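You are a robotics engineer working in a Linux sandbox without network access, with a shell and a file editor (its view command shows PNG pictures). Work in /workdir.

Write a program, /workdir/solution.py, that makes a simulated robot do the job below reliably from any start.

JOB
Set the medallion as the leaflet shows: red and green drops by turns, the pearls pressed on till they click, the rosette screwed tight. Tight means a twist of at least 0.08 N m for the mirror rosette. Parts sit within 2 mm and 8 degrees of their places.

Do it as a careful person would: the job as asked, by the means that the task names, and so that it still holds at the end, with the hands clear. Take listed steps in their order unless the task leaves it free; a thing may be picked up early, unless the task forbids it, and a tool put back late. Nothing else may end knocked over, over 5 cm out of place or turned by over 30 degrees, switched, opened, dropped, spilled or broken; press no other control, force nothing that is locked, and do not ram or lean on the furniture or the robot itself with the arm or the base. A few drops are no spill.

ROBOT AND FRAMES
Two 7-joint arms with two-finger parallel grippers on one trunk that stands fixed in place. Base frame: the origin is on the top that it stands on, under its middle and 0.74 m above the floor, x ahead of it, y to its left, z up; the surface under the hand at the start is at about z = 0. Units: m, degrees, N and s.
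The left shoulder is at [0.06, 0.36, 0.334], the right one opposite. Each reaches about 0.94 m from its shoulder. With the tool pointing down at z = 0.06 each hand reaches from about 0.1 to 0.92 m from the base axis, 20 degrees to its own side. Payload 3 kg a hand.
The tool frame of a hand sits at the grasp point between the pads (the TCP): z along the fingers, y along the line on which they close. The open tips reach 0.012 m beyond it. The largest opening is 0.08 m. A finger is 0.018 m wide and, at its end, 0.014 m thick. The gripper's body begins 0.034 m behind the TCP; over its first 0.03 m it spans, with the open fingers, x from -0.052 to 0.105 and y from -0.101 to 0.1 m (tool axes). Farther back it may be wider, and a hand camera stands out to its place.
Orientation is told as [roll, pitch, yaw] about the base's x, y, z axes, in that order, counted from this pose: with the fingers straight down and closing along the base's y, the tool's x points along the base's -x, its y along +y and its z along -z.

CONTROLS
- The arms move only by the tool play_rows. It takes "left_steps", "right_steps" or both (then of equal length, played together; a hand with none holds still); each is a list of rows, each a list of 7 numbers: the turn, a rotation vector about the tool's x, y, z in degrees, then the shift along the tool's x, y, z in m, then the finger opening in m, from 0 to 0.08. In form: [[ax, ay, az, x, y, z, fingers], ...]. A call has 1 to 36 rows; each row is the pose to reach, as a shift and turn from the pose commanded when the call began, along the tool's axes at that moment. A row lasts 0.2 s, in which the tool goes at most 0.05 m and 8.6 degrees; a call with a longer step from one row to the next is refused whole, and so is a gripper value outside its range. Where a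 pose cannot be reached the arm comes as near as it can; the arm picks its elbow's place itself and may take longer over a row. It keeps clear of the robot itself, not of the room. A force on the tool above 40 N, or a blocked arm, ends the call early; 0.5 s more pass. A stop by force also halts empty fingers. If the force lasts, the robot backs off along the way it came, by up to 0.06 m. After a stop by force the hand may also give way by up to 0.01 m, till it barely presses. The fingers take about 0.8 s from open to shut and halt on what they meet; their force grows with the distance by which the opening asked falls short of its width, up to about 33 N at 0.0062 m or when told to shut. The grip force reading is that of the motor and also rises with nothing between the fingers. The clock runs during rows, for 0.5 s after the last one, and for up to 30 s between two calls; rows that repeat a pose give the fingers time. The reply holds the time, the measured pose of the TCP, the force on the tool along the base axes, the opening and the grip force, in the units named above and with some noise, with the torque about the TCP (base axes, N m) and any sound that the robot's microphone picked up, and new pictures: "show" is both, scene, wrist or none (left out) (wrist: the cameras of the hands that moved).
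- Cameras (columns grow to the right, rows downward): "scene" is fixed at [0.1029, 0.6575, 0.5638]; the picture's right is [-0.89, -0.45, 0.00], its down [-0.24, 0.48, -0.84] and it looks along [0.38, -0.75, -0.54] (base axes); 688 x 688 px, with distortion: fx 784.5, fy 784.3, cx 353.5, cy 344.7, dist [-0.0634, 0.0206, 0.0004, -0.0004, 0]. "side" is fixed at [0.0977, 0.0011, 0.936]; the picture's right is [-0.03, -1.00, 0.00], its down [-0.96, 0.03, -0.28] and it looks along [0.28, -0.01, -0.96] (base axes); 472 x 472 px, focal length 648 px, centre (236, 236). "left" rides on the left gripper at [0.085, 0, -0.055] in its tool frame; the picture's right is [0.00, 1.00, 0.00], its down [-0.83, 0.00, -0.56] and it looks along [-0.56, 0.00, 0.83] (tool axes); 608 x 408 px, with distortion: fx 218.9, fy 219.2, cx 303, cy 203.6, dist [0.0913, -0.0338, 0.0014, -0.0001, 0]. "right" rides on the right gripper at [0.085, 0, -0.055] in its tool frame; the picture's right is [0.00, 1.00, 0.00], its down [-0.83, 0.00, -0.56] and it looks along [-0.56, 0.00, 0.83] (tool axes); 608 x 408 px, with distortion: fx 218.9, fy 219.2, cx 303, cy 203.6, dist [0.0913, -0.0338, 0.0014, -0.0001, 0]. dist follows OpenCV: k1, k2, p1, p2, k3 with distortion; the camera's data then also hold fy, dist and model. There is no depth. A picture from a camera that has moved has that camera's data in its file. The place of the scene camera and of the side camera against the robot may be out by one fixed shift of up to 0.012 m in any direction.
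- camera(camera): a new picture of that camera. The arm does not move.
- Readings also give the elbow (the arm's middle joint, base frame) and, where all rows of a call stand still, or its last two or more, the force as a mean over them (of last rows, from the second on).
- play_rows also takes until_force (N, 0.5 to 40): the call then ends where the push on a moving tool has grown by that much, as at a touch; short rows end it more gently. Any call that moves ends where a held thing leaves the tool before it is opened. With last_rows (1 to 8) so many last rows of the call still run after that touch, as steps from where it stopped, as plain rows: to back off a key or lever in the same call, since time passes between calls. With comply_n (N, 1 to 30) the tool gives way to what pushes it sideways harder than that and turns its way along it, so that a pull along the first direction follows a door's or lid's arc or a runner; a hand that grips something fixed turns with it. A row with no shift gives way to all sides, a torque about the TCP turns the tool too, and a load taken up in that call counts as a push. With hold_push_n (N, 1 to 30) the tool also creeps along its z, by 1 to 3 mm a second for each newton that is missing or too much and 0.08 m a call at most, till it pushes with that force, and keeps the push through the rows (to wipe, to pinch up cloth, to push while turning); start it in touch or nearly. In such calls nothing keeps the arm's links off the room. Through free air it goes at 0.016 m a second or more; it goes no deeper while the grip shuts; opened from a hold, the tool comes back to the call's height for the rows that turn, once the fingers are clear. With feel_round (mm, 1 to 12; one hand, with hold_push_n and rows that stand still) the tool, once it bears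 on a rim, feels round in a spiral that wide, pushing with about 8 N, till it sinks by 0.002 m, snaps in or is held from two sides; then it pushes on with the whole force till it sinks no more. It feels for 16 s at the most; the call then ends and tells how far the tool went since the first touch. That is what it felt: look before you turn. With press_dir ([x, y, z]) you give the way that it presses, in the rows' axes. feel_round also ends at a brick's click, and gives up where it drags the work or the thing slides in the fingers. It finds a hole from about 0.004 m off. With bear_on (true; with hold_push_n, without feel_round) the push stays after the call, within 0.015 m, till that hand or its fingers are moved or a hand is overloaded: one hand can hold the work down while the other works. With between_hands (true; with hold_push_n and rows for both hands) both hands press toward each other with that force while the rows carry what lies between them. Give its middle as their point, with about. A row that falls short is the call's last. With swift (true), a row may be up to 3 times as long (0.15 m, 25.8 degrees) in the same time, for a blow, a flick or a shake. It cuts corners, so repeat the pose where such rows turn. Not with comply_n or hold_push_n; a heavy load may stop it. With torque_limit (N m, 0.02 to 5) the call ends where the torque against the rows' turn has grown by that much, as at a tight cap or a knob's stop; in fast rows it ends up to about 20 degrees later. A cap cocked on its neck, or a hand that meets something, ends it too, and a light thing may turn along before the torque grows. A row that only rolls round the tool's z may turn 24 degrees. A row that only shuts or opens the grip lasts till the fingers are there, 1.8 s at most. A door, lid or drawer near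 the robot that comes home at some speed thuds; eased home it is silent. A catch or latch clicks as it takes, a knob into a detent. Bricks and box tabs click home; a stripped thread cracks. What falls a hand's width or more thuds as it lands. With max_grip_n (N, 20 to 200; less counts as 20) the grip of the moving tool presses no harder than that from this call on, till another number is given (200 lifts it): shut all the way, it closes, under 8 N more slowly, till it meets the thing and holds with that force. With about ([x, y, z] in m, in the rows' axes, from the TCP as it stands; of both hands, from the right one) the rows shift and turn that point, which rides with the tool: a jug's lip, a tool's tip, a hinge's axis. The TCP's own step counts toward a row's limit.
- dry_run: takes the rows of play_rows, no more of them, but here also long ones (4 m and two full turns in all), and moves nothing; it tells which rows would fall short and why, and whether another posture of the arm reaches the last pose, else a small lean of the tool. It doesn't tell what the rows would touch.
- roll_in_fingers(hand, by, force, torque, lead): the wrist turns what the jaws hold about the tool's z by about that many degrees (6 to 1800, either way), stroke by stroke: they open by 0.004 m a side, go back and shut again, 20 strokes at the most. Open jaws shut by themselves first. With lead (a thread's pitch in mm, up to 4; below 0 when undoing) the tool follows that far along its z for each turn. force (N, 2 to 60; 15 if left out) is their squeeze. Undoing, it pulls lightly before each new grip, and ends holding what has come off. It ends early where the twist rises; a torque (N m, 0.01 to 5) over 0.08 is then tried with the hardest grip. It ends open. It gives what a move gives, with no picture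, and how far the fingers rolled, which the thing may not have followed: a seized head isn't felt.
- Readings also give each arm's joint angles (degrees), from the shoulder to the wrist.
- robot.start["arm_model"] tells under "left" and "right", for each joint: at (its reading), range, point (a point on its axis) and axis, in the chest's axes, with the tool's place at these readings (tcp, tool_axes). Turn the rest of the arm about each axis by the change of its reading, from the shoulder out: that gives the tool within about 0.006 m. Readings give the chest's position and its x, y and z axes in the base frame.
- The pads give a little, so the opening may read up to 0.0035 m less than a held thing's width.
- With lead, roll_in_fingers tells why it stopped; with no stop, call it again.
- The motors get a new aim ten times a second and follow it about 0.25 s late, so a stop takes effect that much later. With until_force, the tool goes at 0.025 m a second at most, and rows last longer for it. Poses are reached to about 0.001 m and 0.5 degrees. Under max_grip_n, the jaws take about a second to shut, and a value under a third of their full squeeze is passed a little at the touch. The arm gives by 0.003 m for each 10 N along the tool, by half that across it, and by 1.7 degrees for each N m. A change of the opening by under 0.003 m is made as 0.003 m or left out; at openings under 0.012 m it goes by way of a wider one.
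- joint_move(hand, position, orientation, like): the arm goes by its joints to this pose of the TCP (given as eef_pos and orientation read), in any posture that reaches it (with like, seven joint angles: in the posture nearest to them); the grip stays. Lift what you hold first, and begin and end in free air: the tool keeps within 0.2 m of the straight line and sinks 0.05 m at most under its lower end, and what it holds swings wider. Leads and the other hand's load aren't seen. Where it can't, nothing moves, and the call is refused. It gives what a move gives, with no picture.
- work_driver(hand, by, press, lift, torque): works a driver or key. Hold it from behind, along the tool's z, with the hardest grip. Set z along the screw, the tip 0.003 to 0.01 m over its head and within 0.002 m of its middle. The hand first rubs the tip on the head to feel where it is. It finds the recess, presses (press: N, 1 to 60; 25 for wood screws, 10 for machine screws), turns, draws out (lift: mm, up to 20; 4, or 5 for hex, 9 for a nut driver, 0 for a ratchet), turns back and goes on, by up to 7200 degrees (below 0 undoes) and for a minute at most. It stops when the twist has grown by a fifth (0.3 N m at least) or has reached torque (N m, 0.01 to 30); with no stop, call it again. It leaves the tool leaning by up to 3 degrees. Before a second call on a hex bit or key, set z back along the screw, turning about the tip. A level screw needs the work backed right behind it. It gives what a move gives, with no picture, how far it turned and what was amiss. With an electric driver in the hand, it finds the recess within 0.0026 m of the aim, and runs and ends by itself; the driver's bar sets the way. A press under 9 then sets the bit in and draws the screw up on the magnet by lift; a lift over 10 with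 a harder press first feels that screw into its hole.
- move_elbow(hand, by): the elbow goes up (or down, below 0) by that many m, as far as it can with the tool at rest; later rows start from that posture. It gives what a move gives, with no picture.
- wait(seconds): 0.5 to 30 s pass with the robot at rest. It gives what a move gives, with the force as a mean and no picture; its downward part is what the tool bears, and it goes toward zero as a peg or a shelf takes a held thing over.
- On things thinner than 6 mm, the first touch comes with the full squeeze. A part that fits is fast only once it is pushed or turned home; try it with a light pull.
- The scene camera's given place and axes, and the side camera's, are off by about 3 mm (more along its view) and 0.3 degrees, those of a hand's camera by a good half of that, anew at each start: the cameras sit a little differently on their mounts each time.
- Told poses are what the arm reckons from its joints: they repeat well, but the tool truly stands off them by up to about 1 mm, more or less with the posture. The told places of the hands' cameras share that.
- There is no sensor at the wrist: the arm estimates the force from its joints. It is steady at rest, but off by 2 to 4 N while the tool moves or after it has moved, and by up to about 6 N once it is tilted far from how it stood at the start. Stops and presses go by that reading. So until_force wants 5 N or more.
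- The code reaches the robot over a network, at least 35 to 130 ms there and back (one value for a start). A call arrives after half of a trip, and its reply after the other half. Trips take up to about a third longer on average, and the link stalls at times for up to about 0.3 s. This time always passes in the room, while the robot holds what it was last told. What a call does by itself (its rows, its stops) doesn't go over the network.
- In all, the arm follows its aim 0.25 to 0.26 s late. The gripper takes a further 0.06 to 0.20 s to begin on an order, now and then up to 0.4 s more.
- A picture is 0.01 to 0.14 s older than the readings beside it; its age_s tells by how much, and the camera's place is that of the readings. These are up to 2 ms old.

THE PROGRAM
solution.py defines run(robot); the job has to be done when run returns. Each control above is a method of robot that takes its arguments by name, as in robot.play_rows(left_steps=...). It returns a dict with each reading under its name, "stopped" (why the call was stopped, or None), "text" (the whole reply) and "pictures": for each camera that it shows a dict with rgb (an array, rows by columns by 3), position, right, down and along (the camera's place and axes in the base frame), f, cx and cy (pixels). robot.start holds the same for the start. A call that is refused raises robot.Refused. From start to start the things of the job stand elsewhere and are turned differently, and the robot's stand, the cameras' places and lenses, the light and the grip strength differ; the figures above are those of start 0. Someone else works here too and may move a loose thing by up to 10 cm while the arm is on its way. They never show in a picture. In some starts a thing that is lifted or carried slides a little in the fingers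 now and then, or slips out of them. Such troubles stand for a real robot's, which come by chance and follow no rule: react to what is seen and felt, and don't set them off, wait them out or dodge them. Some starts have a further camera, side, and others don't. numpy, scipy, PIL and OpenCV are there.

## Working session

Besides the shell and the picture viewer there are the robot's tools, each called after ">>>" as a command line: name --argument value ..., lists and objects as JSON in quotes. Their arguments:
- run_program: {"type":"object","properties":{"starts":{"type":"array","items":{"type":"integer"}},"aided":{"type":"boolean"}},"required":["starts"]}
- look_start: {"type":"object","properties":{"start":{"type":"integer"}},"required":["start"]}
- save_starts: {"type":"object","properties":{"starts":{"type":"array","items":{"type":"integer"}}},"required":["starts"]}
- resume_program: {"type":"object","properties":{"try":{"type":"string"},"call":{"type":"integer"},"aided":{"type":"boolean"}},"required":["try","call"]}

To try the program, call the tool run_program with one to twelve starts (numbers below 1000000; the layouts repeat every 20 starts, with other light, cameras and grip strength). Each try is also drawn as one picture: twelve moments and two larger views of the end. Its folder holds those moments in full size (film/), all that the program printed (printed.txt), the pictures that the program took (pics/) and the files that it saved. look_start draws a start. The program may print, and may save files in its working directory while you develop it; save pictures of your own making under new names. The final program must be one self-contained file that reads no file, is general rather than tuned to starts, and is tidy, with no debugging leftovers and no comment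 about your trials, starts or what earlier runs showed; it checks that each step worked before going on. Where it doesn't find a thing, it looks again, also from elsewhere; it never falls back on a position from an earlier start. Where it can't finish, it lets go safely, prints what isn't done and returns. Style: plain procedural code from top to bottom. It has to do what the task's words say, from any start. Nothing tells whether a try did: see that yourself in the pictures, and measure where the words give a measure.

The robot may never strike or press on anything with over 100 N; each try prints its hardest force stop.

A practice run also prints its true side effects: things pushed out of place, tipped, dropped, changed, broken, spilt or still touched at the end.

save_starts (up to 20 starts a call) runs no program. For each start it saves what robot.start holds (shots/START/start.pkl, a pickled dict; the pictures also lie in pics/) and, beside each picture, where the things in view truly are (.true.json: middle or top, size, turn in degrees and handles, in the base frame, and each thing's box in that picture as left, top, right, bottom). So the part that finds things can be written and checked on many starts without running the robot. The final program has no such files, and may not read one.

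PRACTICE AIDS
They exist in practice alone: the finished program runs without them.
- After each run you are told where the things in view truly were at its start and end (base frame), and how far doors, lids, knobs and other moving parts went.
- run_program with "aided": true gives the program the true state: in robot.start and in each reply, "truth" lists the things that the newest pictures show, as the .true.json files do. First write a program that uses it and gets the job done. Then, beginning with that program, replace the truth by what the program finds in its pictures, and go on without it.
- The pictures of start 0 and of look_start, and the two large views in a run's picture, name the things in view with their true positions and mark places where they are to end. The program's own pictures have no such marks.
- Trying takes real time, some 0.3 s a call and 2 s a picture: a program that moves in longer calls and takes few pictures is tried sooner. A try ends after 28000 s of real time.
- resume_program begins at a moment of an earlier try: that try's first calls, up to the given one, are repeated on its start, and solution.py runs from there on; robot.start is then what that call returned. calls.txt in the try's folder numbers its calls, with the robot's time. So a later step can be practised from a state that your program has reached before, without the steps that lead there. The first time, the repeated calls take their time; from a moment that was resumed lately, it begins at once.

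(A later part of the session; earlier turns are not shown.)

```bash
cd /workdir && cat src/6_parts.py src/7_survey.py
```

```text
# ---------------------------------------------------------------- how a part lies

FREE_FIT = [0.005, 0.005, 0.005, 0.2, 0.2, 0.2]
LEVEL_FIT = [0.005, 0.005, 0.0002, 1e-6, 1e-6, 0.2]


def colour_score(views, kind, places, axes, count=400):
    """For each pose: the area (mm2) of the part that has the right colour in the pictures, less the area that hasn't."""
    shape = SHAPES[kind]
    points, total = placed(shape.spots[:count], places, axes), 0
    for view in views:
        way = np.einsum("ni,nij->nj", unit(view.place - places), axes)
        weight = np.maximum(way @ shape.normals[:count].T, 0) * shape.in_sight[(way @ DIRECTIONS.T).argmax(1), :count]
        where = pixels(view, points)
        for index, colour in enumerate(shape.colours):
            mine = shape.piece[:count] == index
            total = total + np.sum(weight[:, mine] * sample(view.colour[colour], where[:, mine]), 1)
    return total * shape.spot_area * 400 / count / len(views)


def search_by_colour(views, kind, near):
    """A few well-fitting poses of a drop or the rosette about a place, the best first."""
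    axes = Rotation.random(2400, rng=S.rng).as_matrix()
    axes[:400] = turn(UP * S.rng.uniform(0, 360, (400, 1)))
    places = near + S.rng.normal(0, 2.5 * MM, (len(axes), 3))
    scores = colour_score(views, kind, places, axes, 100)
    for keep, count, step in [(60, 100, 1), (50, 100, 1), (40, 100, 0.8), (30, 100, 0.6), (20, 200, 0.5), (16, 200, 0.4),
                              (12, 200, 0.3), (8, 400, 0.25), (6, 400, 0.2), (4, 400, 0.15), (4, 400, 0.1)]:
        best = np.argsort(-scores)[:keep]
        if keep in (50, 30, 16):
            places[best[-4:]], axes[best[-4:]] = places[best[:4]], axes[best[:4]] @ turn(UP * 180)
        jolts = S.rng.normal(0, step, (keep, 24, 6)) * (np.arange(24) > 0)[:, None]
        places = (places[best, None] + jolts[..., :3] * 2 * MM).reshape(-1, 3)
        axes = turn(jolts[..., 3:].reshape(-1, 3) * 16) @ np.repeat(axes[best], 24, 0)
        scores = colour_score(views, kind, places, axes, count)
        best = scores.reshape(keep, 24).argmax(1) + 24 * np.arange(keep)
        places, axes, scores = places[best], axes[best], scores[best]
    return [SimpleNamespace(kind=kind, p=places[k], R=axes[k], area=scores[k]) for k in np.argsort(-scores)]


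def fit_outline(views, part, heights, freedom):
    """Move the part till its outline lies on the edges in the pictures. Gives how well it fits."""
    moved = np.zeros(6)
    for window in (2.5, 1.5, 1.2):
        slopes, profiles = [], []
        for view in views:
            points, tangents = part_outline(view, part.kind, part.p, part.R)
            keep = in_sight(view, points, heights)
            rates, profile = edge_profiles(view, view.rgb, points[keep], tangents[keep])
            slopes.append(body_slopes(rates, points[keep], part.p))
            profiles.append(profile)
        change, quality = settle_on_edges(np.vstack(slopes), np.vstack(profiles), freedom, window, -moved)
        nudge(part, change)
        moved += change
    return quality


def rate_pose(views, part, heights, freedom):
    """Fit the pose to the edges; then rate it by edges, by colours and by whether it rests on anything."""
    part.fit = fit_outline(views, part, heights, freedom)
    part.area = colour_score(views, part.kind, part.p[None], part.R[None])[0]
    gap = headroom(heights, placed(SHAPES[part.kind].spots, part.p, part.R))
    part.rating = part.area / 300 + part.fit - 0.04 * np.clip(abs(gap) / MM - 1.5, 0, 5)
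    return part


def identify(views, near):
    """The drop or rosette that the pictures show about this place, or None."""
    heights, support = ground_map(), support_map()
    for view in views:
        view.colour["gold"][frame_pixels(view) > 0] = np.minimum(view.colour["gold"], 0)[frame_pixels(view) > 0]
    guesses = [guess for kind in ("red", "green", "rosette") for guess in search_by_colour(views, kind, near)]
    best = max(guesses, key=lambda guess: guess.area)
    guesses += search_by_colour(views, best.kind, np.append(best.p[:2], near[2]))
    poses = []
    for guess in sorted(guesses, key=lambda guess: -guess.area)[:6]:
        if guess.R[2, 2] > 0.8:
            p = np.append(guess.p[:2], support[map_cells(guess.p)] + SHAPES[guess.kind].bottom)
            level = SimpleNamespace(kind=guess.kind, p=p, R=turn(UP * bearing(guess.R[:, 0])))
            poses.append(rate_pose(views, level, heights, LEVEL_FIT))
            level.rating += 0.1
        poses.append(rate_pose(views, guess, heights, FREE_FIT))
    best = max(poses, key=lambda pose: pose.rating)
    around = [sample(view.colour[SHAPES[best.kind].colours[-1]], about(view, best.p[None], circle(21))) > 0 for view in views]
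    return best if best.area > 50 and (best.kind == "rosette" or np.mean(around) < 0.25) else None


def about(view, places, offsets):
    """The pixels at these offsets (mm), square to the line of sight, from each of the places."""
    way = unit(view.place - places)
    first = unit(np.cross(way, view.axes[:, 0]))
    return pixels(view, places[:, None] + MM * (offsets[:, :1] * first[:, None] + offsets[:, 1:] * np.cross(way, first)[:, None]))


def edge_along(view, curves, axis):
    """How much (-1 to 1) the picture's edges run along these curves of pixels."""
    if not hasattr(view, "grain"):
        across, down = [cv2.Sobel(view.rgb, -1, *order) / 8 for order in ((1, 0), (0, 1))]
        xx, xy, yy = (across * across).mean(2), (across * down).mean(2), (down * down).mean(2)
        floor = (0.008 * cv2.GaussianBlur(view.rgb.mean(2), (0, 0), 3) + 0.3) ** 2
        view.grain = np.dstack([xx - yy, 2 * xy]) / (xx + yy + floor)[..., None] * open_pixels(view)[..., None]
    tx, ty = np.moveaxis(unit(np.gradient(curves, axis=axis)), -1, 0)
    grain = sample(view.grain, curves)
    return grain[..., 0] * (ty * ty - tx * tx) - grain[..., 1] * 2 * tx * ty


def ring_score(view, places, count=32):
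    """How much the picture shows the round rim of a pearl at each of the places (at most 1)."""
    return edge_along(view, about(view, places, circle(PEARL_RADIUS / MM, count)), 1).mean(1)


def pearl_score(views, places, weights):
    """How much the pictures show a round, white, glinting thing at each of the places (at most 1)."""
    totals = np.zeros((4, len(places)))
    for view, weight in zip(views, weights):
        near = weight > 0
        light = np.log(view.rgb.mean(2) + 6)
        inside = about(view, places[near], np.vstack([circle(1.2, 3), circle(3.2, 8), circle(5.3, 13)]))
        shine = sample(light, inside)
        glint = shine.max(1) - sample(light, about(view, places[near], circle(7.4, 24))).max(1)
        white = sample(view.colour["white"], inside).mean(1)
        bright = shine.mean(1) - np.percentile(light, 80)
        totals[:, near] += weight[near] * np.array([ring_score(view, places[near], 24), np.minimum(glint, 0.3), white, bright])
    ring, glint, white, bright = totals / (np.sum(weights, 0) + 0.05)
    return np.maximum(ring + 0.1, 0) * np.maximum(glint + 0.02, 0) * 3 * (white > 0) * (bright > -0.9)


def search_pearl(views, near):
    places = near + lattice(np.arange(-12, 12.1, 1), np.arange(-12, 12.1, 1), [0]) * MM
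    places[:, 2] = support_map()[map_cells(places)] + 6 * MM
    scores = pearl_score(views, places, np.ones((len(views), len(places))))
    places = places[scores.argmax()] + lattice(*[np.arange(-2, 2.1, 0.5)] * 2, [-1.5, -0.75, 0, 0.75, 1.5]) * MM
    rings = np.mean([ring_score(view, places) for view in views], 0)
    pearl = SimpleNamespace(kind="pearl", p=places[rings.argmax()], R=np.eye(3), score=scores.max(), ring=rings.max())
    fit_outline(views, pearl, ground_map(), [2 * MM] * 3 + [1e-6] * 3)
    return pearl if pearl.score > 0.15 and pearl.ring > 0.28 else None


def pearl_silhouette(view, light, p):
    """Centre a pearl in the picture. Gives its place, spokes from there, the outline's radius along each and how plain it is."""
    radii = np.arange(4.6, 9.3, 0.1)
    for _ in range(2):
        spokes = np.cross(part_outline(view, "pearl", p, None)[1], unit(view.place - p))
        rays = sample(light, pixels(view, p + spokes[:, None] * radii[:, None] * MM))
        fall = rays[:, :-6] - rays[:, 6:]
        excess = radii[3:-3][fall.argmax(1)] - PEARL_RADIUS / MM
        slopes, change = np.column_stack([spokes @ view.axes[:, :2], np.ones(len(spokes))]), np.zeros(3)
        for width in (1, 0.6, 0.4, 0.3, 0.2, 0.2):
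            trust = slopes.T * np.exp(-0.5 * ((excess - slopes @ change) / width) ** 2)
            change = np.linalg.solve(trust @ slopes + np.diag([0.1, 0.1, 3]), trust @ excess)
        p = p + view.axes[:, :2] @ change[:2] * MM
    return p, spokes, PEARL_RADIUS + (excess - slopes @ change) * MM, np.clip(fall.max(1) / 0.1, 0, 1)


def hole_direction(views, near):
    """Where a pearl's hole points, by the notch that its flat makes in the outline and by its dark mouth; and how plainly."""
    holes, evidence = spread_directions(2500), 0
    sideways = unit(np.cross(holes, [3, 5, 1]))
    around = np.stack([a * sideways + b * np.cross(holes, sideways) for a, b in circle(3.3 * MM, 8)])
    for view in views:
        light = np.log(view.rgb[..., :2].mean(2) + 30)
        light = np.minimum(light, 0.1 + np.median(sample(light, about(view, near[None], circle(3.5)))))
        p, spokes, radius, plain = pearl_silhouette(view, light, near)
        outward, facing = holes @ spokes.T, holes @ unit(view.place - p)
        middle = np.arctan2(facing[:, None], outward)
        half = np.arccos(np.minimum(PEARL_FLAT / np.hypot(facing[:, None], outward), 1))
        rims = PEARL_RADIUS * np.where(outward > PEARL_FLAT, np.cos([half + middle, half - abs(middle)]), 1)
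        notched, whole = [1 / (1 + (miss / (0.22 * MM)) ** 2) for miss in (abs(radius - rims).min(0), radius - PEARL_RADIUS)]
        mouth = p + holes * 5.5 * MM
        dark = np.sort(sample(light, pixels(view, mouth + around)), 0)[1] - sample(light, pixels(view, mouth))
        evidence = evidence + (notched - whole) @ plain + 6 * np.clip(2 * facing - 0.9, 0, 1) * np.clip(dark * 4 - 0.4, -0.5, 1.5)
    return holes[evidence.argmax()], evidence.max()


# ---------------------------------------------------------------- the table from above

MAP_GRID = lattice(*map(np.arange, MAP_SHAPE)).reshape(*MAP_SHAPE, 2) * MM + MAP_CORNER


def view_weight(view, points):
    """How well the picture shows each of the points: best from straight above, not at all behind the frame."""
    way, where = unit(view.place - points), pixels(view, points)
    shown = (sample(open_pixels(view), where) > 0.99) & (way @ view.axes[:, 2] < -0.5)
    return shown * ((sample(frame_pixels(view), where) == 0) | (points[..., 2] >= PLATE_TOP - MM)) * way[..., 2] ** 10


def overhead(views, colours, heights):
    """Maps of how surely things at these heights have each of the colours; -2 where no picture tells."""
    points = np.dstack([MAP_GRID, np.broadcast_to(heights, MAP_SHAPE)])
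    totals, weights = dict.fromkeys(colours, 0), 1e-12
    for view in views:
        where, weight = pixels(view, points), view_weight(view, points)
        weights = weights + weight
        for colour in colours:
            totals[colour] = totals[colour] + weight * (sample(view.colour[colour], where) + 2)
    return [(totals[colour] / weights - 2).astype(np.float32) for colour in colours]


def cleaned(mask, operation, size):
    return cv2.morphologyEx(mask.astype(np.uint8), operation, cv2.getStructuringElement(cv2.MORPH_ELLIPSE, (size, size)))


def blobs(mask):
    """The cells of each patch of the mask, the largest first."""
    count, labels, stats, _ = cv2.connectedComponentsWithStats(mask.astype(np.uint8))
    found = []
    for label in 1 + np.argsort(-stats[1:, 4]):
        left, top, width, height, _ = stats[label]
        rows, columns = np.nonzero(labels[top:top + height, left:left + width] == label)
        found.append((rows + top, columns + left))
    return found


def find_frame(views):
    """The frame, roughly: a gold disc with six dark seats. None if the pictures show none."""
    gold, = overhead(views, ["gold"], PLATE_TOP)
    offsets = lattice(np.arange(-80, 81), np.arange(-80, 81)).reshape(161, 161, 2)
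    radius = np.linalg.norm(offsets, axis=2)
    best = 0.3, None
    for yaw in range(-30, 30, 3):
        from_seat = heading(wrap(6 * (bearing(offsets) - yaw - 30)) / 6)[..., :2] * radius[..., None] - [34, 0]
        from_spoke = heading(wrap(6 * (bearing(offsets) - yaw)) / 6)[..., :2] * radius[..., None] - [38, 0]
        pattern = sum(sign * area / area.sum() for sign, area in [
            (2, (radius > 46) & (radius < 60)), (-2, (radius > 67) & (radius < 80)),
            (1, np.linalg.norm(from_spoke, axis=2) < 6), (-1, np.linalg.norm(from_seat, axis=2) < 6)])
        scores = cv2.filter2D(gold, -1, pattern.astype(np.float32)) / 6
        if scores.max() > best[0]:
            place = MAP_GRID.reshape(-1, 2)[scores.argmax()]
            best = scores.max(), SimpleNamespace(p=np.append(place, PLATE_TOP), R=turn(UP * yaw))
    return best[1]


def find_board(views):
    """The board, by its felt."""
    felt, = overhead(views, ["felt"], BOARD_TOP)
    cells = blobs(cleaned(felt > 0, cv2.MORPH_OPEN, 9))[0]
    middle, _, angle = cv2.minAreaRect(MAP_GRID[cells].astype(np.float32))
    return SimpleNamespace(p=np.array([*middle, 0.0]), R=turn(UP * wrap(4 * angle) / 4))


def leaflet_points(foot, yaw, along, up):
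    """Points on the leaflet, which leans back by 30 degrees; foot is on its lower edge."""
    slope = heading(yaw) * 0.5 + UP * 0.866
    return foot + along[..., None] * heading(yaw + 90) + up[..., None] * slope


def find_leaflet(views):
    """The middle of the leaflet's lower edge and its yaw: where its print is alike in all the pictures."""
    middle = S.board.p
    prints = [cv2.GaussianBlur(np.dstack([np.log(view.rgb[..., 2] + 6), view.colour["gold"] * 0.3, open_pixels(view)]), (0, 0), 1.5)
              for view in views]
    spots = lattice(np.arange(-0.15, 0.151, 0.006), np.arange(0.01, 0.13, 0.006)).T

    def unlikeness(x, yaw):
        points = leaflet_points(np.array([x, middle[1], 0]), yaw, *spots)
        seen = np.array([sample(image, pixels(view, points)) for view, image in zip(views, prints)])
        weight = seen[..., 2:] > 0.999
        values = seen[..., :2] - np.sum(seen[..., :2] * weight, 1, keepdims=True) / (weight.sum(1, keepdims=True) + 1)
        common = np.sum(values * weight, 0) / np.maximum(weight.sum(0), 1)
        return (np.sum((values - common) ** 2 * weight) + 1) / (np.sum(values ** 2 * weight * (weight.sum(0) > 1)) + 1)

    x, yaw = min(lattice(middle[0] + np.arange(0.12, 0.27, 0.004), np.arange(-12, 13, 2)), key=lambda a: unlikeness(*a))
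    x, yaw = min(lattice(x + np.arange(-4, 5) * MM, yaw + np.arange(-2, 2.1, 0.4)), key=lambda a: unlikeness(*a))
    along = np.arange(-0.4, 0.4, MM)
    points = leaflet_points(np.array([x, middle[1], 0]), yaw, along[:, None], np.arange(0.01, 0.06, 0.002)[None])
    weights = np.array([view_weight(view, points) ** 0.3 for view in views])
    blue = np.array([sample(view.rgb, pixels(view, points))[..., 2] for view in views])
    shade = np.log(6 + np.sum(blue * weights, 0) / (weights.sum(0) + 1e-9))
    steps = np.clip(shade[4:] - shade[:-4], -0.2, 0.2).mean(1)
    shift = along[212 + np.argmax(steps[:-420] - steps[420:])]
    return np.array([x, middle[1], 0]) + shift * heading(yaw + 90), yaw


def map_fixtures(views):
    """Put the board, the leaflet and all else that is not a part on the map."""
    S.board = find_board(views)
    S.level = np.zeros(MAP_SHAPE, np.float32)
    raise_outline(S.level, placed(BOARD_CORNERS, S.board.p, S.board.R), BOARD_TOP)

    foot, yaw = find_leaflet(views)
    behind, along = np.moveaxis((MAP_GRID - foot[:2]) @ turn(UP * yaw)[:2, :2], -1, 0)
    S.leaflet = np.where(abs(along) < 0.213, np.clip((behind + MM) * 1.732, 0, 0.28), 0).astype(np.float32)
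    S.leaflet[behind > 0.21] = 0.28

    red, green = overhead(views, ["red", "green"], 5 * MM)
    bare = (S.level == 0) & (S.leaflet == 0) & (abs(MAP_GRID[..., 0] - 0.4) < 0.25)
    large = ((red == -2) & bare & (abs(MAP_GRID[..., 1]) > 0.3)).astype(np.uint8)
    for mask in (red > 0, green > -0.5):
        for outline in cv2.findContours(cleaned(mask & bare, cv2.MORPH_CLOSE, 13), cv2.RETR_EXTERNAL, cv2.CHAIN_APPROX_SIMPLE)[0]:
            if cv2.contourArea(outline) > 900:
                cv2.fillConvexPoly(large, cv2.convexHull(outline), 1)
    large = cleaned(cleaned(large, cv2.MORPH_CLOSE, 41), cv2.MORPH_DILATE, 9)
    depth = cv2.distanceTransform(large, cv2.DIST_L2, 3) * MM
    S.clutter = np.minimum(0.012 + 1.5 * depth, 0.07) * (depth > 0)
    S.fixtures = np.maximum.reduce([S.level, S.leaflet, S.clutter])
    for pin in placed(BOARD_PINS, S.board.p, S.board.R):
        raise_outline(S.fixtures, pin[:2] + circle(2.5 * MM), pin[2])


def support_map():
    """Heights of the level places on which a part may lie."""
    return np.where(np.linalg.norm(MAP_GRID - S.frame.p[:2], axis=2) < 0.068, PLATE_TOP, S.level)


def coloured_spots(views):
    """Places of the patches that may be a drop or the rosette."""
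    support = support_map()
    red, green, gold = overhead(views, ["red", "green", "gold"], support + 9 * MM)
    free = (S.leaflet < 0.04) & (S.clutter == 0) & (abs(MAP_GRID[..., 0] - 0.38) < 0.26)
    spots, taken = [], np.zeros(MAP_SHAPE, bool)
    for mask in (red > 0, green > 0, None):
        if mask is None:
            mask = (np.maximum.reduce([red, green, gold]) > 0) & (support < PLATE_TOP) & (cleaned(taken, cv2.MORPH_DILATE, 19) == 0)
            mask = cleaned(mask, cv2.MORPH_CLOSE, 7)
        for cells in blobs(cleaned(mask & free, cv2.MORPH_OPEN, 3)):
            if (130 if support[cells].max() == PLATE_TOP else 60) < len(cells[0]) < 2000:
                taken[cells] = True
                spots.append(np.append(MAP_GRID[cells].mean(0), np.median(support[cells]) + 8 * MM))
    return spots


def ring_spot(views):
    """Where the pictures best show the thin gold rim of an upright rosette, and how plainly."""
    radius = np.linalg.norm(lattice(*[np.arange(-26, 27)] * 2), axis=1).reshape(53, 53)
    rim, around = (radius > 16) & (radius < 19), (radius > 21.5) & (radius < 26)
    pattern = (rim / rim.sum() - around / around.sum()).astype(np.float32)
    scores = np.zeros(MAP_SHAPE)
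    for level in (0, BOARD_TOP):
        gold = np.maximum(overhead(views, ["gold"], level + 0.021)[0], -1)
        here = (abs(support_map() - level) < MM) & (cleaned(np.maximum(S.leaflet, S.clutter) > 0, cv2.MORPH_DILATE, 21) == 0)
        scores[here] = cv2.filter2D(gold, -1, pattern)[here]
    best = np.unravel_index(scores.argmax(), MAP_SHAPE)
    return np.append(MAP_GRID[best], S.level[best] + SHAPES["rosette"].bottom), scores[best]


def round_spots(views):
    """Places that show a pearl's rim, the likeliest first."""
    support = support_map()
    places = lattice(np.arange(0.1, 0.66, 1.5 * MM), np.arange(-0.5, 0.5, 1.5 * MM), [0])
    places[:, 2] = support[map_cells(places)] + 6 * MM
    places = places[np.maximum(S.leaflet, S.clutter)[map_cells(places)] == 0]
    weights = np.array([view_weight(view, places) ** 0.4 for view in views])
    scores, spots = pearl_score(views, places, weights * (weights > 0.25)), []
    while scores.max() > 0.04 and len(spots) < 12:
        spots.append((places[scores.argmax()], scores.max()))
        scores[np.linalg.norm(places - spots[-1][0], axis=1) < 14 * MM] = 0
    return spots
```

```bash
cd /workdir && cat src/8_grasp.py; cat dev/hook.py dev/main.py dev/log.sh
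```

```text
# ---------------------------------------------------------------- choosing grips

TILTS = lattice([0, -12, 12, -24, 24, 35, 45, 50], [0, -10, 10, -20, 20])
SETTING_TILTS = lattice(np.arange(-30, 51, 5), [0, -7, 7, -15, 15])
# What it costs to let a part go at a tilt. Beyond 105 degrees the rosette falls on its face.
TILT_COSTS = dict.fromkeys(SHAPES, ([0, 15, 35, 180], [0, 0.2, 2, 9]))
TILT_COSTS["rosette"] = [0, 15, 30, 95, 102, 112, 180], [0, 0.2, 2, 3.5, 4.5, 9, 9.5]


def roomiest(options, heights, reachable):
    """The best of the options (arrays p, R, opening, width, cost) at which the hand has room and that is in reach."""
    maps = [(widened(heights, margin * MM), saving) for margin, saving in ((0, 20), (1, 4), (2, 1.3), (3, 0.4), (5, 0.3))]
    order, costs = np.argsort(options.cost), np.full(len(options.cost), np.inf)
    for first in range(0, len(order), 300):
        batch = order[first:first + 300]
        if options.cost[batch[0]] > min(np.sort(costs)[:20].max(), costs.min() + 2, 15):
            break
        costs[batch] = options.cost[batch] + 26
        for grown, saving in maps:
            p, R = options.p[batch], options.R[batch]
            points = placed(hand_points(options.opening[batch]), p, R)
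            room = np.minimum.reduce([headroom(grown, points), headroom(grown, points - 0.02 * R[:, None, :, 2]),
                                      headroom(grown, placed(hand_points(options.width[batch]), p, R))])
            batch = batch[room > 0.4 * MM]
            costs[batch] -= saving
    for _ in range(6):
        best = costs.argmin()
        if costs[best] > 15:
            return None
        choice = SimpleNamespace(**{name: values[best] for name, values in vars(options).items()})
        choice.cost = costs[best]
        if reachable(choice):
            return choice
        costs[np.einsum("ij,nij->n", choice.R, options.R) > 2.9] = np.inf
    return None


def map_about(part):
    """The map without the part, lowered if the part is seen to lie lower than the map allows."""
    corners = placed(SHAPES[part.kind].hull, part.p, part.R)
    lowest = corners[corners[:, 2].argmin()]
    return room_map(part) + np.clip(lowest[2] - support_map()[map_cells(lowest)], -2 * MM, 0)


def backed_off(pose, distance=0.03):
    return pose.p - distance * pose.R[:, 2], pose.R


def hand_for(part_pose, in_hand):
    """The hand's pose that puts what it holds at this pose."""
    R = part_pose[1] @ np.swapaxes(in_hand[1], -1, -2)
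    return part_pose[0] - np.einsum("...ij,...j->...i", R, in_hand[0]), R


def setting_grip(part):
    """A grip from straight above with which an upright part can go to an open seat, or None."""
    shape, yaw = SHAPES[part.kind], bearing(part.R[:, 0])
    seats = [seat for seat in S.seats if seat.kind == part.kind and not seat.filled]
    if part.R[2, 2] < 0.999 or part.doubtful or not seats:
        return None
    drop = part.kind in DROPS
    aside, depths = ([0, -2, 2], [8, 9.5]) if part.kind == "pearl" else ([0], [10])
    yaws, x, z, gap, seat = lattice([yaw, yaw + 180] if drop else np.arange(0, 360, 5), aside, depths, [5, 3], range(len(seats) if drop else 1)).T
    R = tool_axes(yaws)
    p = part.p + part.R @ shape.hold_middles[0] - (x[:, None] * R[..., 0] + z[:, None] * R[..., 2]) * MM
    width = np.full(len(p), np.ptp(shape.hull[:, 1]))
    cost = strain(S.hand, p, R) + abs(x) / 4 + (z - depths[0]) / 3 + (5 - gap) / 8
    ends = np.array([seat_pose(seats[int(k)])[0] for k in seat]) + 0.02 * UP
    end_axes = tool_axes(yaws - yaw + [bearing(seat_pose(seats[int(k)])[1][:, 0]) for k in seat])
    cost += strain(S.hand, ends, end_axes) * drop
    options = SimpleNamespace(p=p, R=R, width=width, opening=width + 2 * gap * MM, cost=cost, end=ends, end_axes=end_axes,
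                              seat=[seats[int(k)] for k in seat])
    return roomiest(options, map_about(part), lambda grip: in_reach((grip.p, grip.R), *[(grip.end, grip.end_axes)] * drop))


def uprighting(kind, axes_in_hand):
    """For each way of holding a part: the hand's pitch and roll that set it down most nearly upright, and their cost."""
    axes = tool_axes(0, *SETTING_TILTS.T) @ axes_in_hand[:, None]
    tilt = angle_between(axes[..., 2], UP)
    cost = np.interp(tilt, *TILT_COSTS[kind]) + (abs(SETTING_TILTS) / [120, 40]).sum(1) + 0.4 * (SETTING_TILTS[:, 0] > 45)
    if kind != "rosette":
        cost += 99 * (abs(SETTING_TILTS[:, 0] - 10) > 35)
    if kind in DROPS:
        cost += 6 * np.maximum(abs(axes[..., 2, 0]) - 0.4, 0)
    return SETTING_TILTS[cost.argmin(1)], cost.min(1)


def extent(points, mask):
    """The least and the greatest y of the points that the mask picks."""
    return np.stack([np.where(mask, points[..., 1], 1).min(-1), np.where(mask, points[..., 1], -1).max(-1)], -1)


def moving_grip(part):
    """Any grip with which the part can be taken elsewhere, best one that lets it be set upright; or None.

    As the jaws shut they turn the part till the line that it is held on runs from pad to pad.
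    """
    shape = SHAPES[part.kind]
    yaws, tilt = lattice(np.arange(0, 360, 5), range(len(TILTS))).T
    tilt = TILTS[tilt.astype(int)]
    R = tool_axes(yaws, *tilt.T)
    lines = shape.hold_lines @ part.R.T
    hold = (abs(R[..., 1] @ lines.T) + 0.15 * (np.arange(len(lines)) == 0) * (len(lines) < 5)).argmax(1)
    line = lines[hold] * np.sign(np.sum(lines[hold] * R[..., 1], 1))[:, None]
    askew = angle_between(line, R[..., 1])
    loose = R.swapaxes(1, 2) @ part.R
    gripped = R.swapaxes(1, 2) @ turn(swing(line, R[..., 1])) @ part.R
    setting_tilt, cost = uprighting(part.kind, gripped)
    cost += (askew / 20) ** 2 + (abs(tilt) / [120, 30]).sum(1) + 0.4 * (tilt[:, 0] > 45) + (abs(shape.hold_lines[hold, 2]) > 0.99)

    edges = (shape.ridges[:, :3] - shape.hold_middles[hold, None]).astype(np.float32)
    before, after = [edges @ axes.swapaxes(1, 2).astype(np.float32) for axes in (loose, gripped)]
    width = np.ptp(after[..., 1], axis=1)
    downward = -tool_axes(0, *setting_tilt.T)[:, 2]
    part_depth = np.einsum("nj,nkj->nk", downward, after).max(1)
    tip_depth = np.einsum("nj,nkj->nk", downward, hand_points(width)[:, HAND_SKIN[:, 2] > 0.011]).max(1)
    middles = part.p + shape.hold_middles[hold] @ part.R.T
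    options = []
    for x, z in lattice([0, -2.5, 2.5, -5, 5], [3, 5, 6.5, 8, 9.5]) * MM:
        between = abs(before[..., 0] + x) < 10.5 * MM
        span = extent(before, between)
        on_pads = extent(after, (abs(after[..., 0] + x) < 7.5 * MM) & (after[..., 2] + z < 10.5 * MM))
        missed = np.diff(span - extent(before, between & (before[..., 2] + z < 11 * MM)))[:, 0] + width - np.diff(on_pads)[:, 0]
        inside = np.array([x, 0, z])
        p = middles - np.einsum("nij,nj->ni", R, inside - np.outer(span.sum(1), [0, 0.5, 0]))
        fall = np.maximum(tip_depth + MM - part_depth - downward @ inside, 0)
        total = cost + strain(S.hand, p, R) + (x / 0.005) ** 2 + max(z - 0.007, 0) / 0.004 + (fall / 3 + missed * 2) / MM
        place = inside - np.einsum("nij,nj->ni", gripped, shape.hold_middles[hold])
        options += [(p, R, width, np.diff(span)[:, 0] + 2 * gap, total + extra, place, gripped) for gap, extra in ((0.004, 0), (0.002, 0.5))]
    names = "p", "R", "width", "opening", "cost", "part_place", "part_axes"
    options = SimpleNamespace(**{name: np.concatenate(values) for name, values in zip(names, zip(*options))})
    options.seat = [None] * len(options.p)
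    return roomiest(options, map_about(part), lambda grip: in_reach((grip.p, grip.R)))


def spare_pose(part):
    """A pose for the hand that sets the held part down on free felt, as upright as may be; or None."""
    tilt = uprighting(part.kind, part.in_hand[1][None])[0][0]
    heights = room_map()
    space = cv2.distanceTransform((abs(heights - BOARD_TOP) < MM).astype(np.uint8), cv2.DIST_L2, 5)[::6, ::6] * MM
    spots = MAP_GRID[::6, ::6].reshape(-1, 2)
    worth = np.minimum(space.ravel(), 0.045) / 0.008 - np.maximum(spots[:, 0] - S.board.p[0] - 0.03, 0) / 0.04
    worth -= abs(np.linalg.norm(spots - SHOULDER[S.hand], axis=1) - 0.45) / 0.15 + np.linalg.norm(spots - part.p[:2], axis=1) / 0.5
    best = np.argsort(-worth * (space.ravel() > 0.012) + 99 * (space.ravel() <= 0.012))[:120:4]
    n, yaws = lattice(best, np.arange(0, 360, 15)).T
    n, R = n.astype(int), tool_axes(yaws, *tilt)
    width = np.full(len(n), S.reply[S.hand + "_width"])
    lowest = min(placed(placed(SHAPES[part.kind].hull, *part.in_hand), np.zeros(3), R[0])[:, 2].min(),
                 (hand_points(width[0] + 8 * MM) @ R[0, 2]).min() - MM)
    p = np.column_stack([spots[n] - (R @ part.in_hand[0])[:, :2], np.full(len(n), BOARD_TOP - lowest)])
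    cost = worth.max() - worth[n] + strain(S.hand, p, R)
    seats = [seat for seat in S.seats if seat.kind == part.kind and not seat.filled]
    if seats and part.kind in DROPS:
        cost += angle_between((R @ part.in_hand[1])[..., 0], seat_pose(seats[0])[1][:, 0]) / 200
    options = SimpleNamespace(p=p, R=R, width=width, opening=width + 8 * MM, cost=cost)
    return roomiest(options, heights, lambda pose: in_reach((pose.p, pose.R)))


# ---- dev hook: logs every call
import pickle as _pk, time as _tm, builtins as _bi
LOG=[]; TAG=['']; _OUT=[]
def print(*a,**k): _OUT.append(' '.join(map(str,a)))
class _Spy:
    def __init__(s,r): s.r=r; s.start=r.start; s.Refused=r.Refused; LOG.append(('start','start',{},r.start))
    def __getattr__(s,n):
        f=getattr(s.r,n)
        def g(**kw):
            t=_tm.time(); r=f(**kw); r['real']=_tm.time()-t
            LOG.append((TAG[0],n,{k:v for k,v in kw.items() if not k.endswith('steps')},r))
            ex=[l for l in r['text'].split('\n') if l and ('short' in l or not l.startswith(('left','right','chest','t:','every row','stops so far'))) and n!='camera' and not l.endswith('.png')]
            ex=[l.replace('the force on the tool changed by as much as was asked; the commanded pose now lies on the row\'s line, as far along as the tool got','touch') for l in ex]
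            if ex: print('      >>',len(LOG)-1,n,' / '.join(ex)[:330])
            return r
        return g
def _dump():
    out=[]
    for tag,n,kw,r in LOG:
        r=dict(r)
        if r.get('pictures'):
            r['pictures']={c:dict(p,rgb=cv2.imencode('.png',p['rgb'])[1]) for c,p in r['pictures'].items()}
        out.append((tag,n,kw,r))
    _pk.dump(out,open('log.pkl','wb'))
    open('out.txt','w').write('\n'.join(_OUT)+'\n')
import traceback as _tb
np.set_printoptions(precision=1,suppress=True,linewidth=200)
_run=run
def run(robot):
    try: _run(_Spy(robot))
    except Exception: print(_tb.format_exc())
    finally:
        _dump(); _bi.print('\n'.join(l for l in _OUT if l.startswith(('END','Traceback')) or 'leant' in l or 'blocked' in l)[-600:])
# brief log of a run: bash dev/log.sh 010_start65 [width] [from-time]
grep -v 'in hand\|touch$\|heard: snap$' /workdir/runs/$1/out.txt | awk -v t=${3:-0} '/^==/{on=($2>=t)} on||t==0' | sed -E 's/([0-9]\.[0-9]{2})[0-9]+/\1/g; s/ +/ /g; s/\(1 is at the shoulder\)//; s/another posture of the arm reaches the last pose/AP/; s/out of reach, approached as far as the arm can/OOR/; s/\.0([],])/\1/g' | cut -c1-${2:-200}
```

```bash
cd /workdir && cat src/9_job.py
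```

```text
# ---------------------------------------------------------------- looking about

def loose_part(found, score=1.0):
    return SimpleNamespace(kind=found.kind, p=found.p, R=found.R, doubtful=False, handled=False, refusals=0, score=score)


def strike_off(part):
    S.parts = [other for other in S.parts if other is not part]


def sweep(x, ys, height):
    """Pictures of the working hand's side of the table, from the outside in."""
    side = SIDE[S.hand]
    R = tool_axes(-side * 90, 14)
    return [look_from(np.array([x, side * y, height]) - R @ LENS, R, 0.0) for y in ys]


def calibrate():
    """Find the frame exactly, and how the working hand's camera sits, from pictures all round it."""
    turns = [tool_axes(-SIDE[S.hand] * yaw) for yaw in (10, 85, 160, 235)]
    return fit_frame([look_from(S.frame.p + UP * 0.046 - R[:, 0] * 0.03, R, 0.03) for R in turns], calibrate=True)


def survey():
    """Look over the whole table with both hands, each time from elsewhere, and list what lies there."""
    x, ys, height = SWEEPS[S.surveys % len(SWEEPS)]
    S.surveys += 1
    views = []
    for hand in sorted(SIDE, key=lambda hand: hand != S.hand):
        use(hand)
        views += sweep(x, ys, height)
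        refind_frame(views)
        if not S.mount[hand].any() and S.frame is not None and calibrate() < 0.6:
            S.mount[hand] = np.zeros(6)
    if S.frame is None:
        return
    for view in views:
        place_camera(view)
    S.overviews = S.overviews[:10] + views
    map_fixtures(S.overviews)
    S.parts = []
    for spot in filter(is_new, coloured_spots(views)):
        nearest = sorted(views, key=lambda view: -view_weight(view, spot[None])[0])[:3]
        found = identify([view for view in nearest if view_weight(view, spot[None])[0] > 0] or nearest, spot)
        if found is not None and is_new(found.p):
            found.p[2] = max(found.p[2], spot[2] - 2 * MM)
            S.parts.append(loose_part(found))
    spot, score = ring_spot(views)
    if score > 0.5 and not S.seats[-1].filled and all(part.kind != "rosette" for part in S.parts):
        S.parts = [part for part in S.parts if np.linalg.norm((part.p - spot)[:2]) > 0.02]
        S.parts.append(loose_part(SimpleNamespace(kind="rosette", p=spot, R=np.eye(3))))
    for spot, score in round_spots(views):
        if is_new(spot):
            S.parts.append(loose_part(SimpleNamespace(kind="pearl", p=spot, R=np.eye(3)), score))
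    print("survey", S.frame.p, [(q.kind, (q.p * 1e3).round().tolist(), round(float(angle_between(q.R[:, 2], UP))), round(float(q.score), 2)) for q in S.parts])


def is_new(place, without=None):
    """Whether no part that is set or listed lies at this place."""
    known = [part.p for part in S.parts if part is not without] + [seat_pose(seat)[0] for seat in S.seats if seat.filled]
    return all(np.linalg.norm((place - p)[:2]) > 9 * MM for p in known)


def refind_frame(views):
    """Take the frame's place from these pictures if it isn't where it was; its seats keep their order."""
    before, S.frame = S.frame, None
    found = find_frame(views)
    if found is not None and before is not None:
        yaw = bearing(before.R[:, 0])
        found.R = turn(UP * (yaw + wrap(6 * (bearing(found.R[:, 0]) - yaw)) / 6))
        if np.linalg.norm(found.p - before.p) < 4 * MM and np.linalg.norm(turn_between(found.R, before.R)) < 5:
            found = None
    S.frame = found or before


def look_round(target, avoid=None):
    """Three close pictures of a place from different sides, and the hand's yaw for them."""
    lenses = np.array([[0.015, 0.06, -0.095], [0.015, -0.06, -0.095], [0.085, 0, -0.095]])
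    yaws = np.arange(-180, 180, 15.0)
    R = np.repeat(tool_axes(yaws)[:, None], 3, 1)
    p = target + np.einsum("nkij,kj->nki", R, lenses - LENS)
    heights = room_map()
    lift = np.maximum(10 * MM - headroom(widened(heights, 6 * MM), placed(hand_points(0.04), p, R)), 0)
    p = p + lift[..., None] * UP
    rays = target + unit(p + R @ LENS - target)[..., None, :] * np.arange(0.025, 0.1, 0.004)[:, None]
    cost = np.sum(lift / 0.02 + strain(S.hand, p, R) + 2 * (headroom(heights, rays) < 0), 1)
    here, axes = measured(S.hand)
    cost += abs(wrist_twist(S.hand, target, yaws) - wrist_twist(S.hand, here, lean_and_yaw(axes)[1])) / 300
    if avoid is not None:
        cost += 10 * (abs(wrap(yaws - avoid)) < 100)
    best = cost.argmin()
    return [look_from(place, R[best, 0], 0.04) for place in p[best]], yaws[best]


def inspect(part):
    """Look closely at a listed part and put its entry right. Gives the pictures, or None if it isn't there."""
    views, yaw = look_round(part.p)
    found = search_pearl(views, part.p) if part.kind == "pearl" else identify(views, part.p)
    if found is None or not is_new(found.p, part):
        return None
    part.doubtful = False
    if part.kind == "pearl":
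        on_felt = (abs((found.p - S.board.p) @ S.board.R)[:2] < [0.1, 0.22]).all()
        hole, evidence = hole_direction(views, found.p)
        if evidence > 3 or part.handled or not on_felt:
            views += look_round(found.p, yaw)[0]
            found = search_pearl(views, found.p) or found
            hole, evidence = hole_direction(views, found.p)
            if evidence > (4 / (1 + part.refusals) if on_felt else 25):
                found.R = turn(swing(-UP, hole))
            part.doubtful = not on_felt and evidence > 6
        print("  hole", len(views), evidence, angle_between(-hole, UP), found.score, found.ring)
    part.kind, part.p, part.R = found.kind, found.p, found.R
    print("  seen", part.kind, part.p * 1e3, "tilt", angle_between(part.R[:, 2], UP), "yaw", bearing(part.R[:, 0]), getattr(found, "area", 0))
    return views


def shows(view, part):
    """Whether the picture shows the part where it is listed."""
    if part.kind == "pearl":
        return ring_score(view, part.p + lattice(*[[-MM, 0, MM]] * 3)).max() > 0.15
    colours = np.max([view.colour[colour] for colour in SHAPES[part.kind].colours if colour != "mirror"], 0)
    return np.mean(sample(colours, pixels(view, placed(SHAPES[part.kind].spots, part.p, part.R))) > 0) > 0.15


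# ---------------------------------------------------------------- taking and setting

def holding():
    return S.reply[S.hand + "_width"] > 5 * MM


def fit_in_hand(view):
    """Put right by the picture where the held part sits. Gives how far that moved it, and how well it fits."""
    part = S.held
    part.p, part.R = before = held_pose()
    quality = fit_outline([view], part, np.zeros(MAP_SHAPE), [0.3 * MM, 0.3 * MM, 0.1 * MM, 1e-6, 1e-6, 0.05])
    p, R = measured(S.hand)
    part.in_hand = R.T @ (part.p - p), R.T @ part.R
    print("    in hand", part.in_hand[0] * 1e3, "moved", R.T @ (part.p - before[0]) * 1e3, turn_between(before[1], part.R), round(quality, 2))
    return np.linalg.norm(part.p - before[0]), quality


def take(part, grip):
    """Grip the part. False if the hand comes away empty."""
    view = look_from(*backed_off(grip), grip.opening)
    if not shows(view, part):
        print("  not shown")
        return False
    if not (move(*backed_off(grip, 0.014), 4 * MM, until_force=7) and move(*backed_off(grip, 0.005), 3 * MM, until_force=7)):
        print("  descent stopped")
        S.stale = True
        move(*backed_off(grip))
        return False
    move(grip.p, grip.R, 1.5 * MM, until_force=7)
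    p, R = measured(S.hand)
    width = set_fingers(0.0, show="wrist" if grip.seat else "none")
    print("  grip", R.T @ (p - grip.p) * 1e3, "width", width, grip.width)
    if not holding():
        set_fingers(grip.opening)
        move(*backed_off(grip))
        return False
    S.held, part.handled = part, True
    if grip.seat:
        middle = part.p + part.R @ SHAPES[part.kind].hold_middles[0]
        part.in_hand = R.T @ (part.p - p) - [0, R[:, 1] @ (middle - p), 0], R.T @ part.R
        moved, quality = fit_in_hand(make_view(S.hand))
        if moved > 2 * MM or not -3.5 * MM < width - grip.width < 1.2 * MM:
            grip.seat = None
    else:
        part.in_hand = grip.part_place - R.T @ (p - grip.p), grip.part_axes
    shift(UP * 0.015, 5 * MM)
    return True


def let_go(gap):
    """Open the fingers by this much on each side and draw them off."""
    part = S.held
    part.p, part.R = held_pose()
    set_fingers(S.reply[S.hand + "_width"] + 2 * gap)
    S.held = None
    shift(-0.02 * measured(S.hand)[1][:, 2], 5 * MM)


def put_down():
    """Set the held part on free felt."""
    unwind()
    pose = spare_pose(S.held)
    if pose is None:
        print("  no spare pose")
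    elif travel(pose.p + UP * 0.012, pose.R) and holding():
        for force in (6, 8):
            if measured(S.hand)[0][2] > pose.p[2] + 2 * MM:
                move(pose.p - UP * 1.5 * MM, pose.R, 1.5 * MM, until_force=force)
        print("  down", (measured(S.hand)[0] - pose.p) * 1e3, pose.p * 1e3, S.reply[S.hand + "_orientation"], "tilt", angle_between(held_pose()[1][:, 2], UP))
    if holding() and held_pose()[0][2] > 0.035:
        shift(-UP * held_pose()[0][2], 3 * MM, until_force=7)
    let_go(4 * MM)


def pose_over(seat):
    """The hand's pose at which the held part is home in the seat."""
    p, R = seat_pose(seat)
    place, axes = S.held.in_hand
    if seat.kind in DROPS:
        return hand_for((p, R), (place, axes))
    R = tool_axes(seat.yaw)
    return p - R @ place, R


def choose_seat(kind):
    """The open seat for a pearl or the rosette that the hand reaches most easily, its fingers along the frame's rim."""
    seats = [(seat, bearing(seat_pose(seat)[1][:, 0]) + flip) for seat in S.seats if seat.kind == kind and not seat.filled
             for flip in ((0, 180) if kind == "pearl" else range(0, 360, 15))]
    seat, seat.yaw = min(seats, key=lambda choice: strain(S.hand, seat_pose(choice[0])[0], tool_axes(choice[1])))
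    return seat


def lower_into(seat):
    """Bring the held part into its seat as far as it goes freely. False if it won't go in."""
    entry, rest = ENTRY[seat.kind]
    p, R = pose_over(seat)
    view = look_from(p + UP * 0.02, R)
    if not holding():
        return False
    moved, quality = fit_in_hand(view)
    before = S.frame.p
    fit = fit_frame([view])
    print("  frame", round(fit, 2), (S.frame.p - before) * 1e3, bearing(S.frame.R[:, 0]))
    if fit < 0.45:
        S.stale = True
        return False
    if moved > 1.2 * MM:
        print("  slipped")
        return False
    p, R = pose_over(seat)
    for offset in [np.zeros(3)] + [R @ heading(a) * 1.6 * MM for a in (0, 180, 90, 270)]:
        errors = []
        for height in (entry + 6 * MM, entry + 3.5 * MM, entry + 1.2 * MM):
            move(p + offset + UP * height, R, 3 * MM, until_force=6)
            errors.append(((measured(S.hand)[0] - p - offset - UP * height) @ R * 1e3).round(1).tolist())
        move(p + offset + UP * (rest - 1.5 * MM), R, 1 * MM, until_force=5)
        height = measured(S.hand)[0][2] - p[2]
        print("  lowered", errors, ((measured(S.hand)[0] - p - offset) @ R * 1e3).round(1), "height", round(height * 1e3, 1), S.reply[S.hand + "_force"])
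        if rest + 1.2 * MM < height < entry - 0.8 * MM:
            shift(-UP * 2 * MM)
            height = measured(S.hand)[0][2] - p[2]
            print("    pushed", round(height * 1e3, 1), S.reply[S.hand + "_force"])
        if not holding():
            return False
        if height < (entry + rest) / 2:
            return True
        shift(UP * 7 * MM)
    return False


def press_pearl(seat):
    """Press the pearl on its pin with the shut fingertips till it clicks."""
    top = seat_pose(seat)[0] + UP * (PEARL_RADIUS + 0.012)
    R, snaps = tool_axes(seat.yaw), S.snaps
    move(top + UP * 0.012, R)
    set_fingers(0.0)
    move(top + UP * 0.005, R)
    light = S.reply[S.hand + "_force"][2]
    move(top - UP * 3 * MM, R, 1 * MM, until_force=5)
    for _ in range(16):
        if S.snaps > snaps or S.reply[S.hand + "_force"][2] - light > 31 or measured(S.hand)[0][2] < top[2] - 4 * MM:
            break
        shift(-UP * 1.3 * MM)
    print("    press", ((measured(S.hand)[0] - top) * 1e3).round(1), S.reply[S.hand + "_force"], S.snaps - snaps)
    shift(UP * 0.025, 5 * MM)


def screw_rosette():
    """Turn the rosette on till the twist rises."""
    for _ in range(5):
        S.reply = S.robot.roll_in_fingers(hand=S.hand, by=540, force=20, torque=0.12, lead=0.8)
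        print("  rolled", measured(S.hand)[0] * 1e3, S.reply[S.hand + "_orientation"])
        if "rose to the torque" in S.reply["text"]:
            return True
    return False


def sits_home(views, seat):
    """Whether the pictures show the right part home in the seat."""
    heights = room_map()
    _, rates, profiles = map(np.vstack, zip(*[seat_edges(view, seat, heights) for view in views]))
    off, quality = settle_on_edges(rates, profiles, [3 * MM] * 3, 4)
    print("  home?", seat.kind, seat.angle, (off @ seat_pose(seat)[1] * 1e3).round(1), round(quality, 2))
    return np.linalg.norm(off) < 1.6 * MM and quality > (0.35 if seat.kind in DROPS else 0.55)


def check_seats(seats):
    """Look at the frame. A part that isn't home, and hasn't clicked or come tight, is listed as loose."""
    views = look_round(np.mean([seat_pose(seat)[0] for seat in seats], 0))[0]
    fit = fit_frame(views)
    print("  frame", round(fit, 2), S.frame.p * 1e3, bearing(S.frame.R[:, 0]))
    S.stale = fit < 0.45
    for seat in seats:
        if not (S.stale or sits_home(views, seat) or seat.fast):
            seat.filled = False
            p, R = seat_pose(seat)
            S.parts.append(loose_part(SimpleNamespace(kind=seat.kind, p=p, R=R)))


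def set_part(seat):
    """Set the held part. False if it is still in the hand or was lost on the way."""
    part, snaps = S.held, S.snaps
    if part.kind not in DROPS:
        seat = choose_seat(part.kind)
    if not lower_into(seat):
        part.refusals += 1
        return False
    strike_off(part)
    seat.filled = True
    if part.kind == "rosette":
        seat.fast = screw_rosette()
        S.opening[S.hand] = S.reply[S.hand + "_width"]
        S.held = None
        shift(UP * 0.03, 5 * MM)
    else:
        let_go(2.3 * MM if part.kind in DROPS else 3.5 * MM)
    for _ in range(2):
        if part.kind == "pearl" and not seat.fast:
            press_pearl(seat)
            seat.fast = S.snaps > snaps
    check_seats([seat])
    return True


def arm_for(part):
    """The arm that reaches the part best, rather the one at work; after failures, the other one too."""
    def trouble(hand):
        distance = np.linalg.norm(part.p[:2] - SHOULDER[hand])
        across = -SIDE[hand] * part.p[1]
        return max(abs(distance - 0.5) - 0.15, 0) / 0.05 + max(across - 0.1, 0) / 0.1 + max(across - 0.25, 0) / 0.02 + 0.3 * (hand != S.hand)
    first, second = sorted(SIDE, key=trouble)
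    return second if count_near(S.failures, part) % 3 == 2 and trouble(second) < 4 else first


def count_near(places, part):
    return sum(np.linalg.norm(part.p - place) < 0.015 for place in places)


def advance(part):
    """Take a part one step on: into its seat, or to where it lies better. False if nothing came of it."""
    kind = part.kind
    use(arm_for(part))
    unwind()
    print("==", S.reply["t"], S.hand, kind, part.p * 1e3)
    if inspect(part) is None:
        print("  not there")
        strike_off(part)
        S.blanks.append(part.p)
        S.stale = part.score > 0.3
        return False
    part.score = 1.0
    for seat in S.seats:
        p, R = seat_pose(seat)
        if seat.kind == part.kind in DROPS and np.linalg.norm(part.p - p) < 2 * MM and np.linalg.norm(turn_between(R, part.R)) < 8:
            seat.filled = seat.fast = True
            strike_off(part)
            return True
    unwind()
    grip = setting_grip(part) if part.kind == S.step else None
    if grip is None or grip.cost > 2:
        other = moving_grip(part)
        print("  costs", grip and grip.cost, other and other.cost)
        if grip is None or (other is not None and other.cost + 1.5 < grip.cost):
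            grip = other
    if grip is None:
        print("  no grip")
        return False
    print("  plan", bool(grip.seat), round(grip.cost, 2), grip.p * 1e3, Rotation.from_matrix(grip.R @ FINGERS_DOWN).as_euler("xyz", degrees=True), grip.opening)
    if not take(part, grip):
        return False
    if not (grip.seat and set_part(grip.seat)):
        if holding():
            put_down()
        else:
            print("  lost")
            let_go(0.01)
            part.p[2] = support_map()[map_cells(part.p)] + 6 * MM
    return True


# ---------------------------------------------------------------- the job

SWEEPS = [(0.37, (0.40, 0.27, 0.14, 0.01), 0.24), (0.39, (0.42, 0.32, 0.22, 0.12, 0.02), 0.2), (0.42, (0.44, 0.34, 0.24, 0.14, 0.04), 0.22)]
ENTRY = {"red": (0.004, 0.0), "green": (0.004, 0.0), "pearl": (0.006, 0.001), "rosette": (0.008, 0.0027)}


def leaflet_seats():
    """The seats in the leaflet's order; seen from above, it has a red drop on the right and a green one on the left."""
    plan = [("red", SEAT_RADIUS, (-90, 30, 150)), ("green", SEAT_RADIUS, (90, -30, -150)),
            ("pearl", PIN_RADIUS, range(0, 360, 60)), ("rosette", 0, [0])]
    return [SimpleNamespace(kind=kind, radius=radius, angle=angle, filled=False, fast=False)
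            for kind, radius, angles in plan for angle in angles]


def next_part():
    """The likeliest loose part for the step at hand. A drop that lies face down may be of either colour."""
    open_parts = [part for part in S.parts if count_near(S.failures, part) < 9 and count_near(S.blanks, part) < (4 if part.score > 0.3 else 2)]
    parts = [part for part in open_parts if part.kind == S.step]
    if not parts and S.step in DROPS:
        parts = [part for part in open_parts if part.kind in DROPS and part.R[2, 2] < -0.5]
    return min(parts, default=None,
               key=lambda part: count_near(S.failures, part) + (arm_for(part) != S.hand) * 0.5 - 4 * min(part.score / 0.35, 1))


def do_job():
    for _ in range(55):
        open_seats = [seat for seat in S.seats if not seat.filled]
        if not open_seats:
            check_seats(S.seats)
            if all(seat.filled for seat in S.seats) and not S.stale:
                return
            if not S.stale:
                continue
        else:
            S.step = open_seats[0].kind
        part = None if S.stale else next_part()
        if part is None:
            if S.surveys >= 8:
                return
            S.stale = False
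            survey()
        else:
            place = part.p
            if not advance(part):
                S.failures.append(place)


def run(robot):
    S.robot, S.reply, S.rng = robot, robot.start, np.random.default_rng(0)
    S.opening = {hand: robot.start[hand + "_width"] for hand in SIDE}
    S.mount = {hand: np.zeros(6) for hand in SIDE}
    S.fixtures, S.frame, S.stale = np.zeros(MAP_SHAPE, np.float32), None, False
    S.seats, S.parts, S.held, S.failures, S.surveys, S.snaps = leaflet_seats(), [], None, [], 0, 0
    S.hand, S.overviews, S.blanks = "left", [], []
    use("right")
    do_job()
    park()
    print("END", S.reply["t"], [(seat.kind, seat.filled, seat.fast) for seat in S.seats if not (seat.filled and (seat.fast or seat.kind in DROPS))])
```

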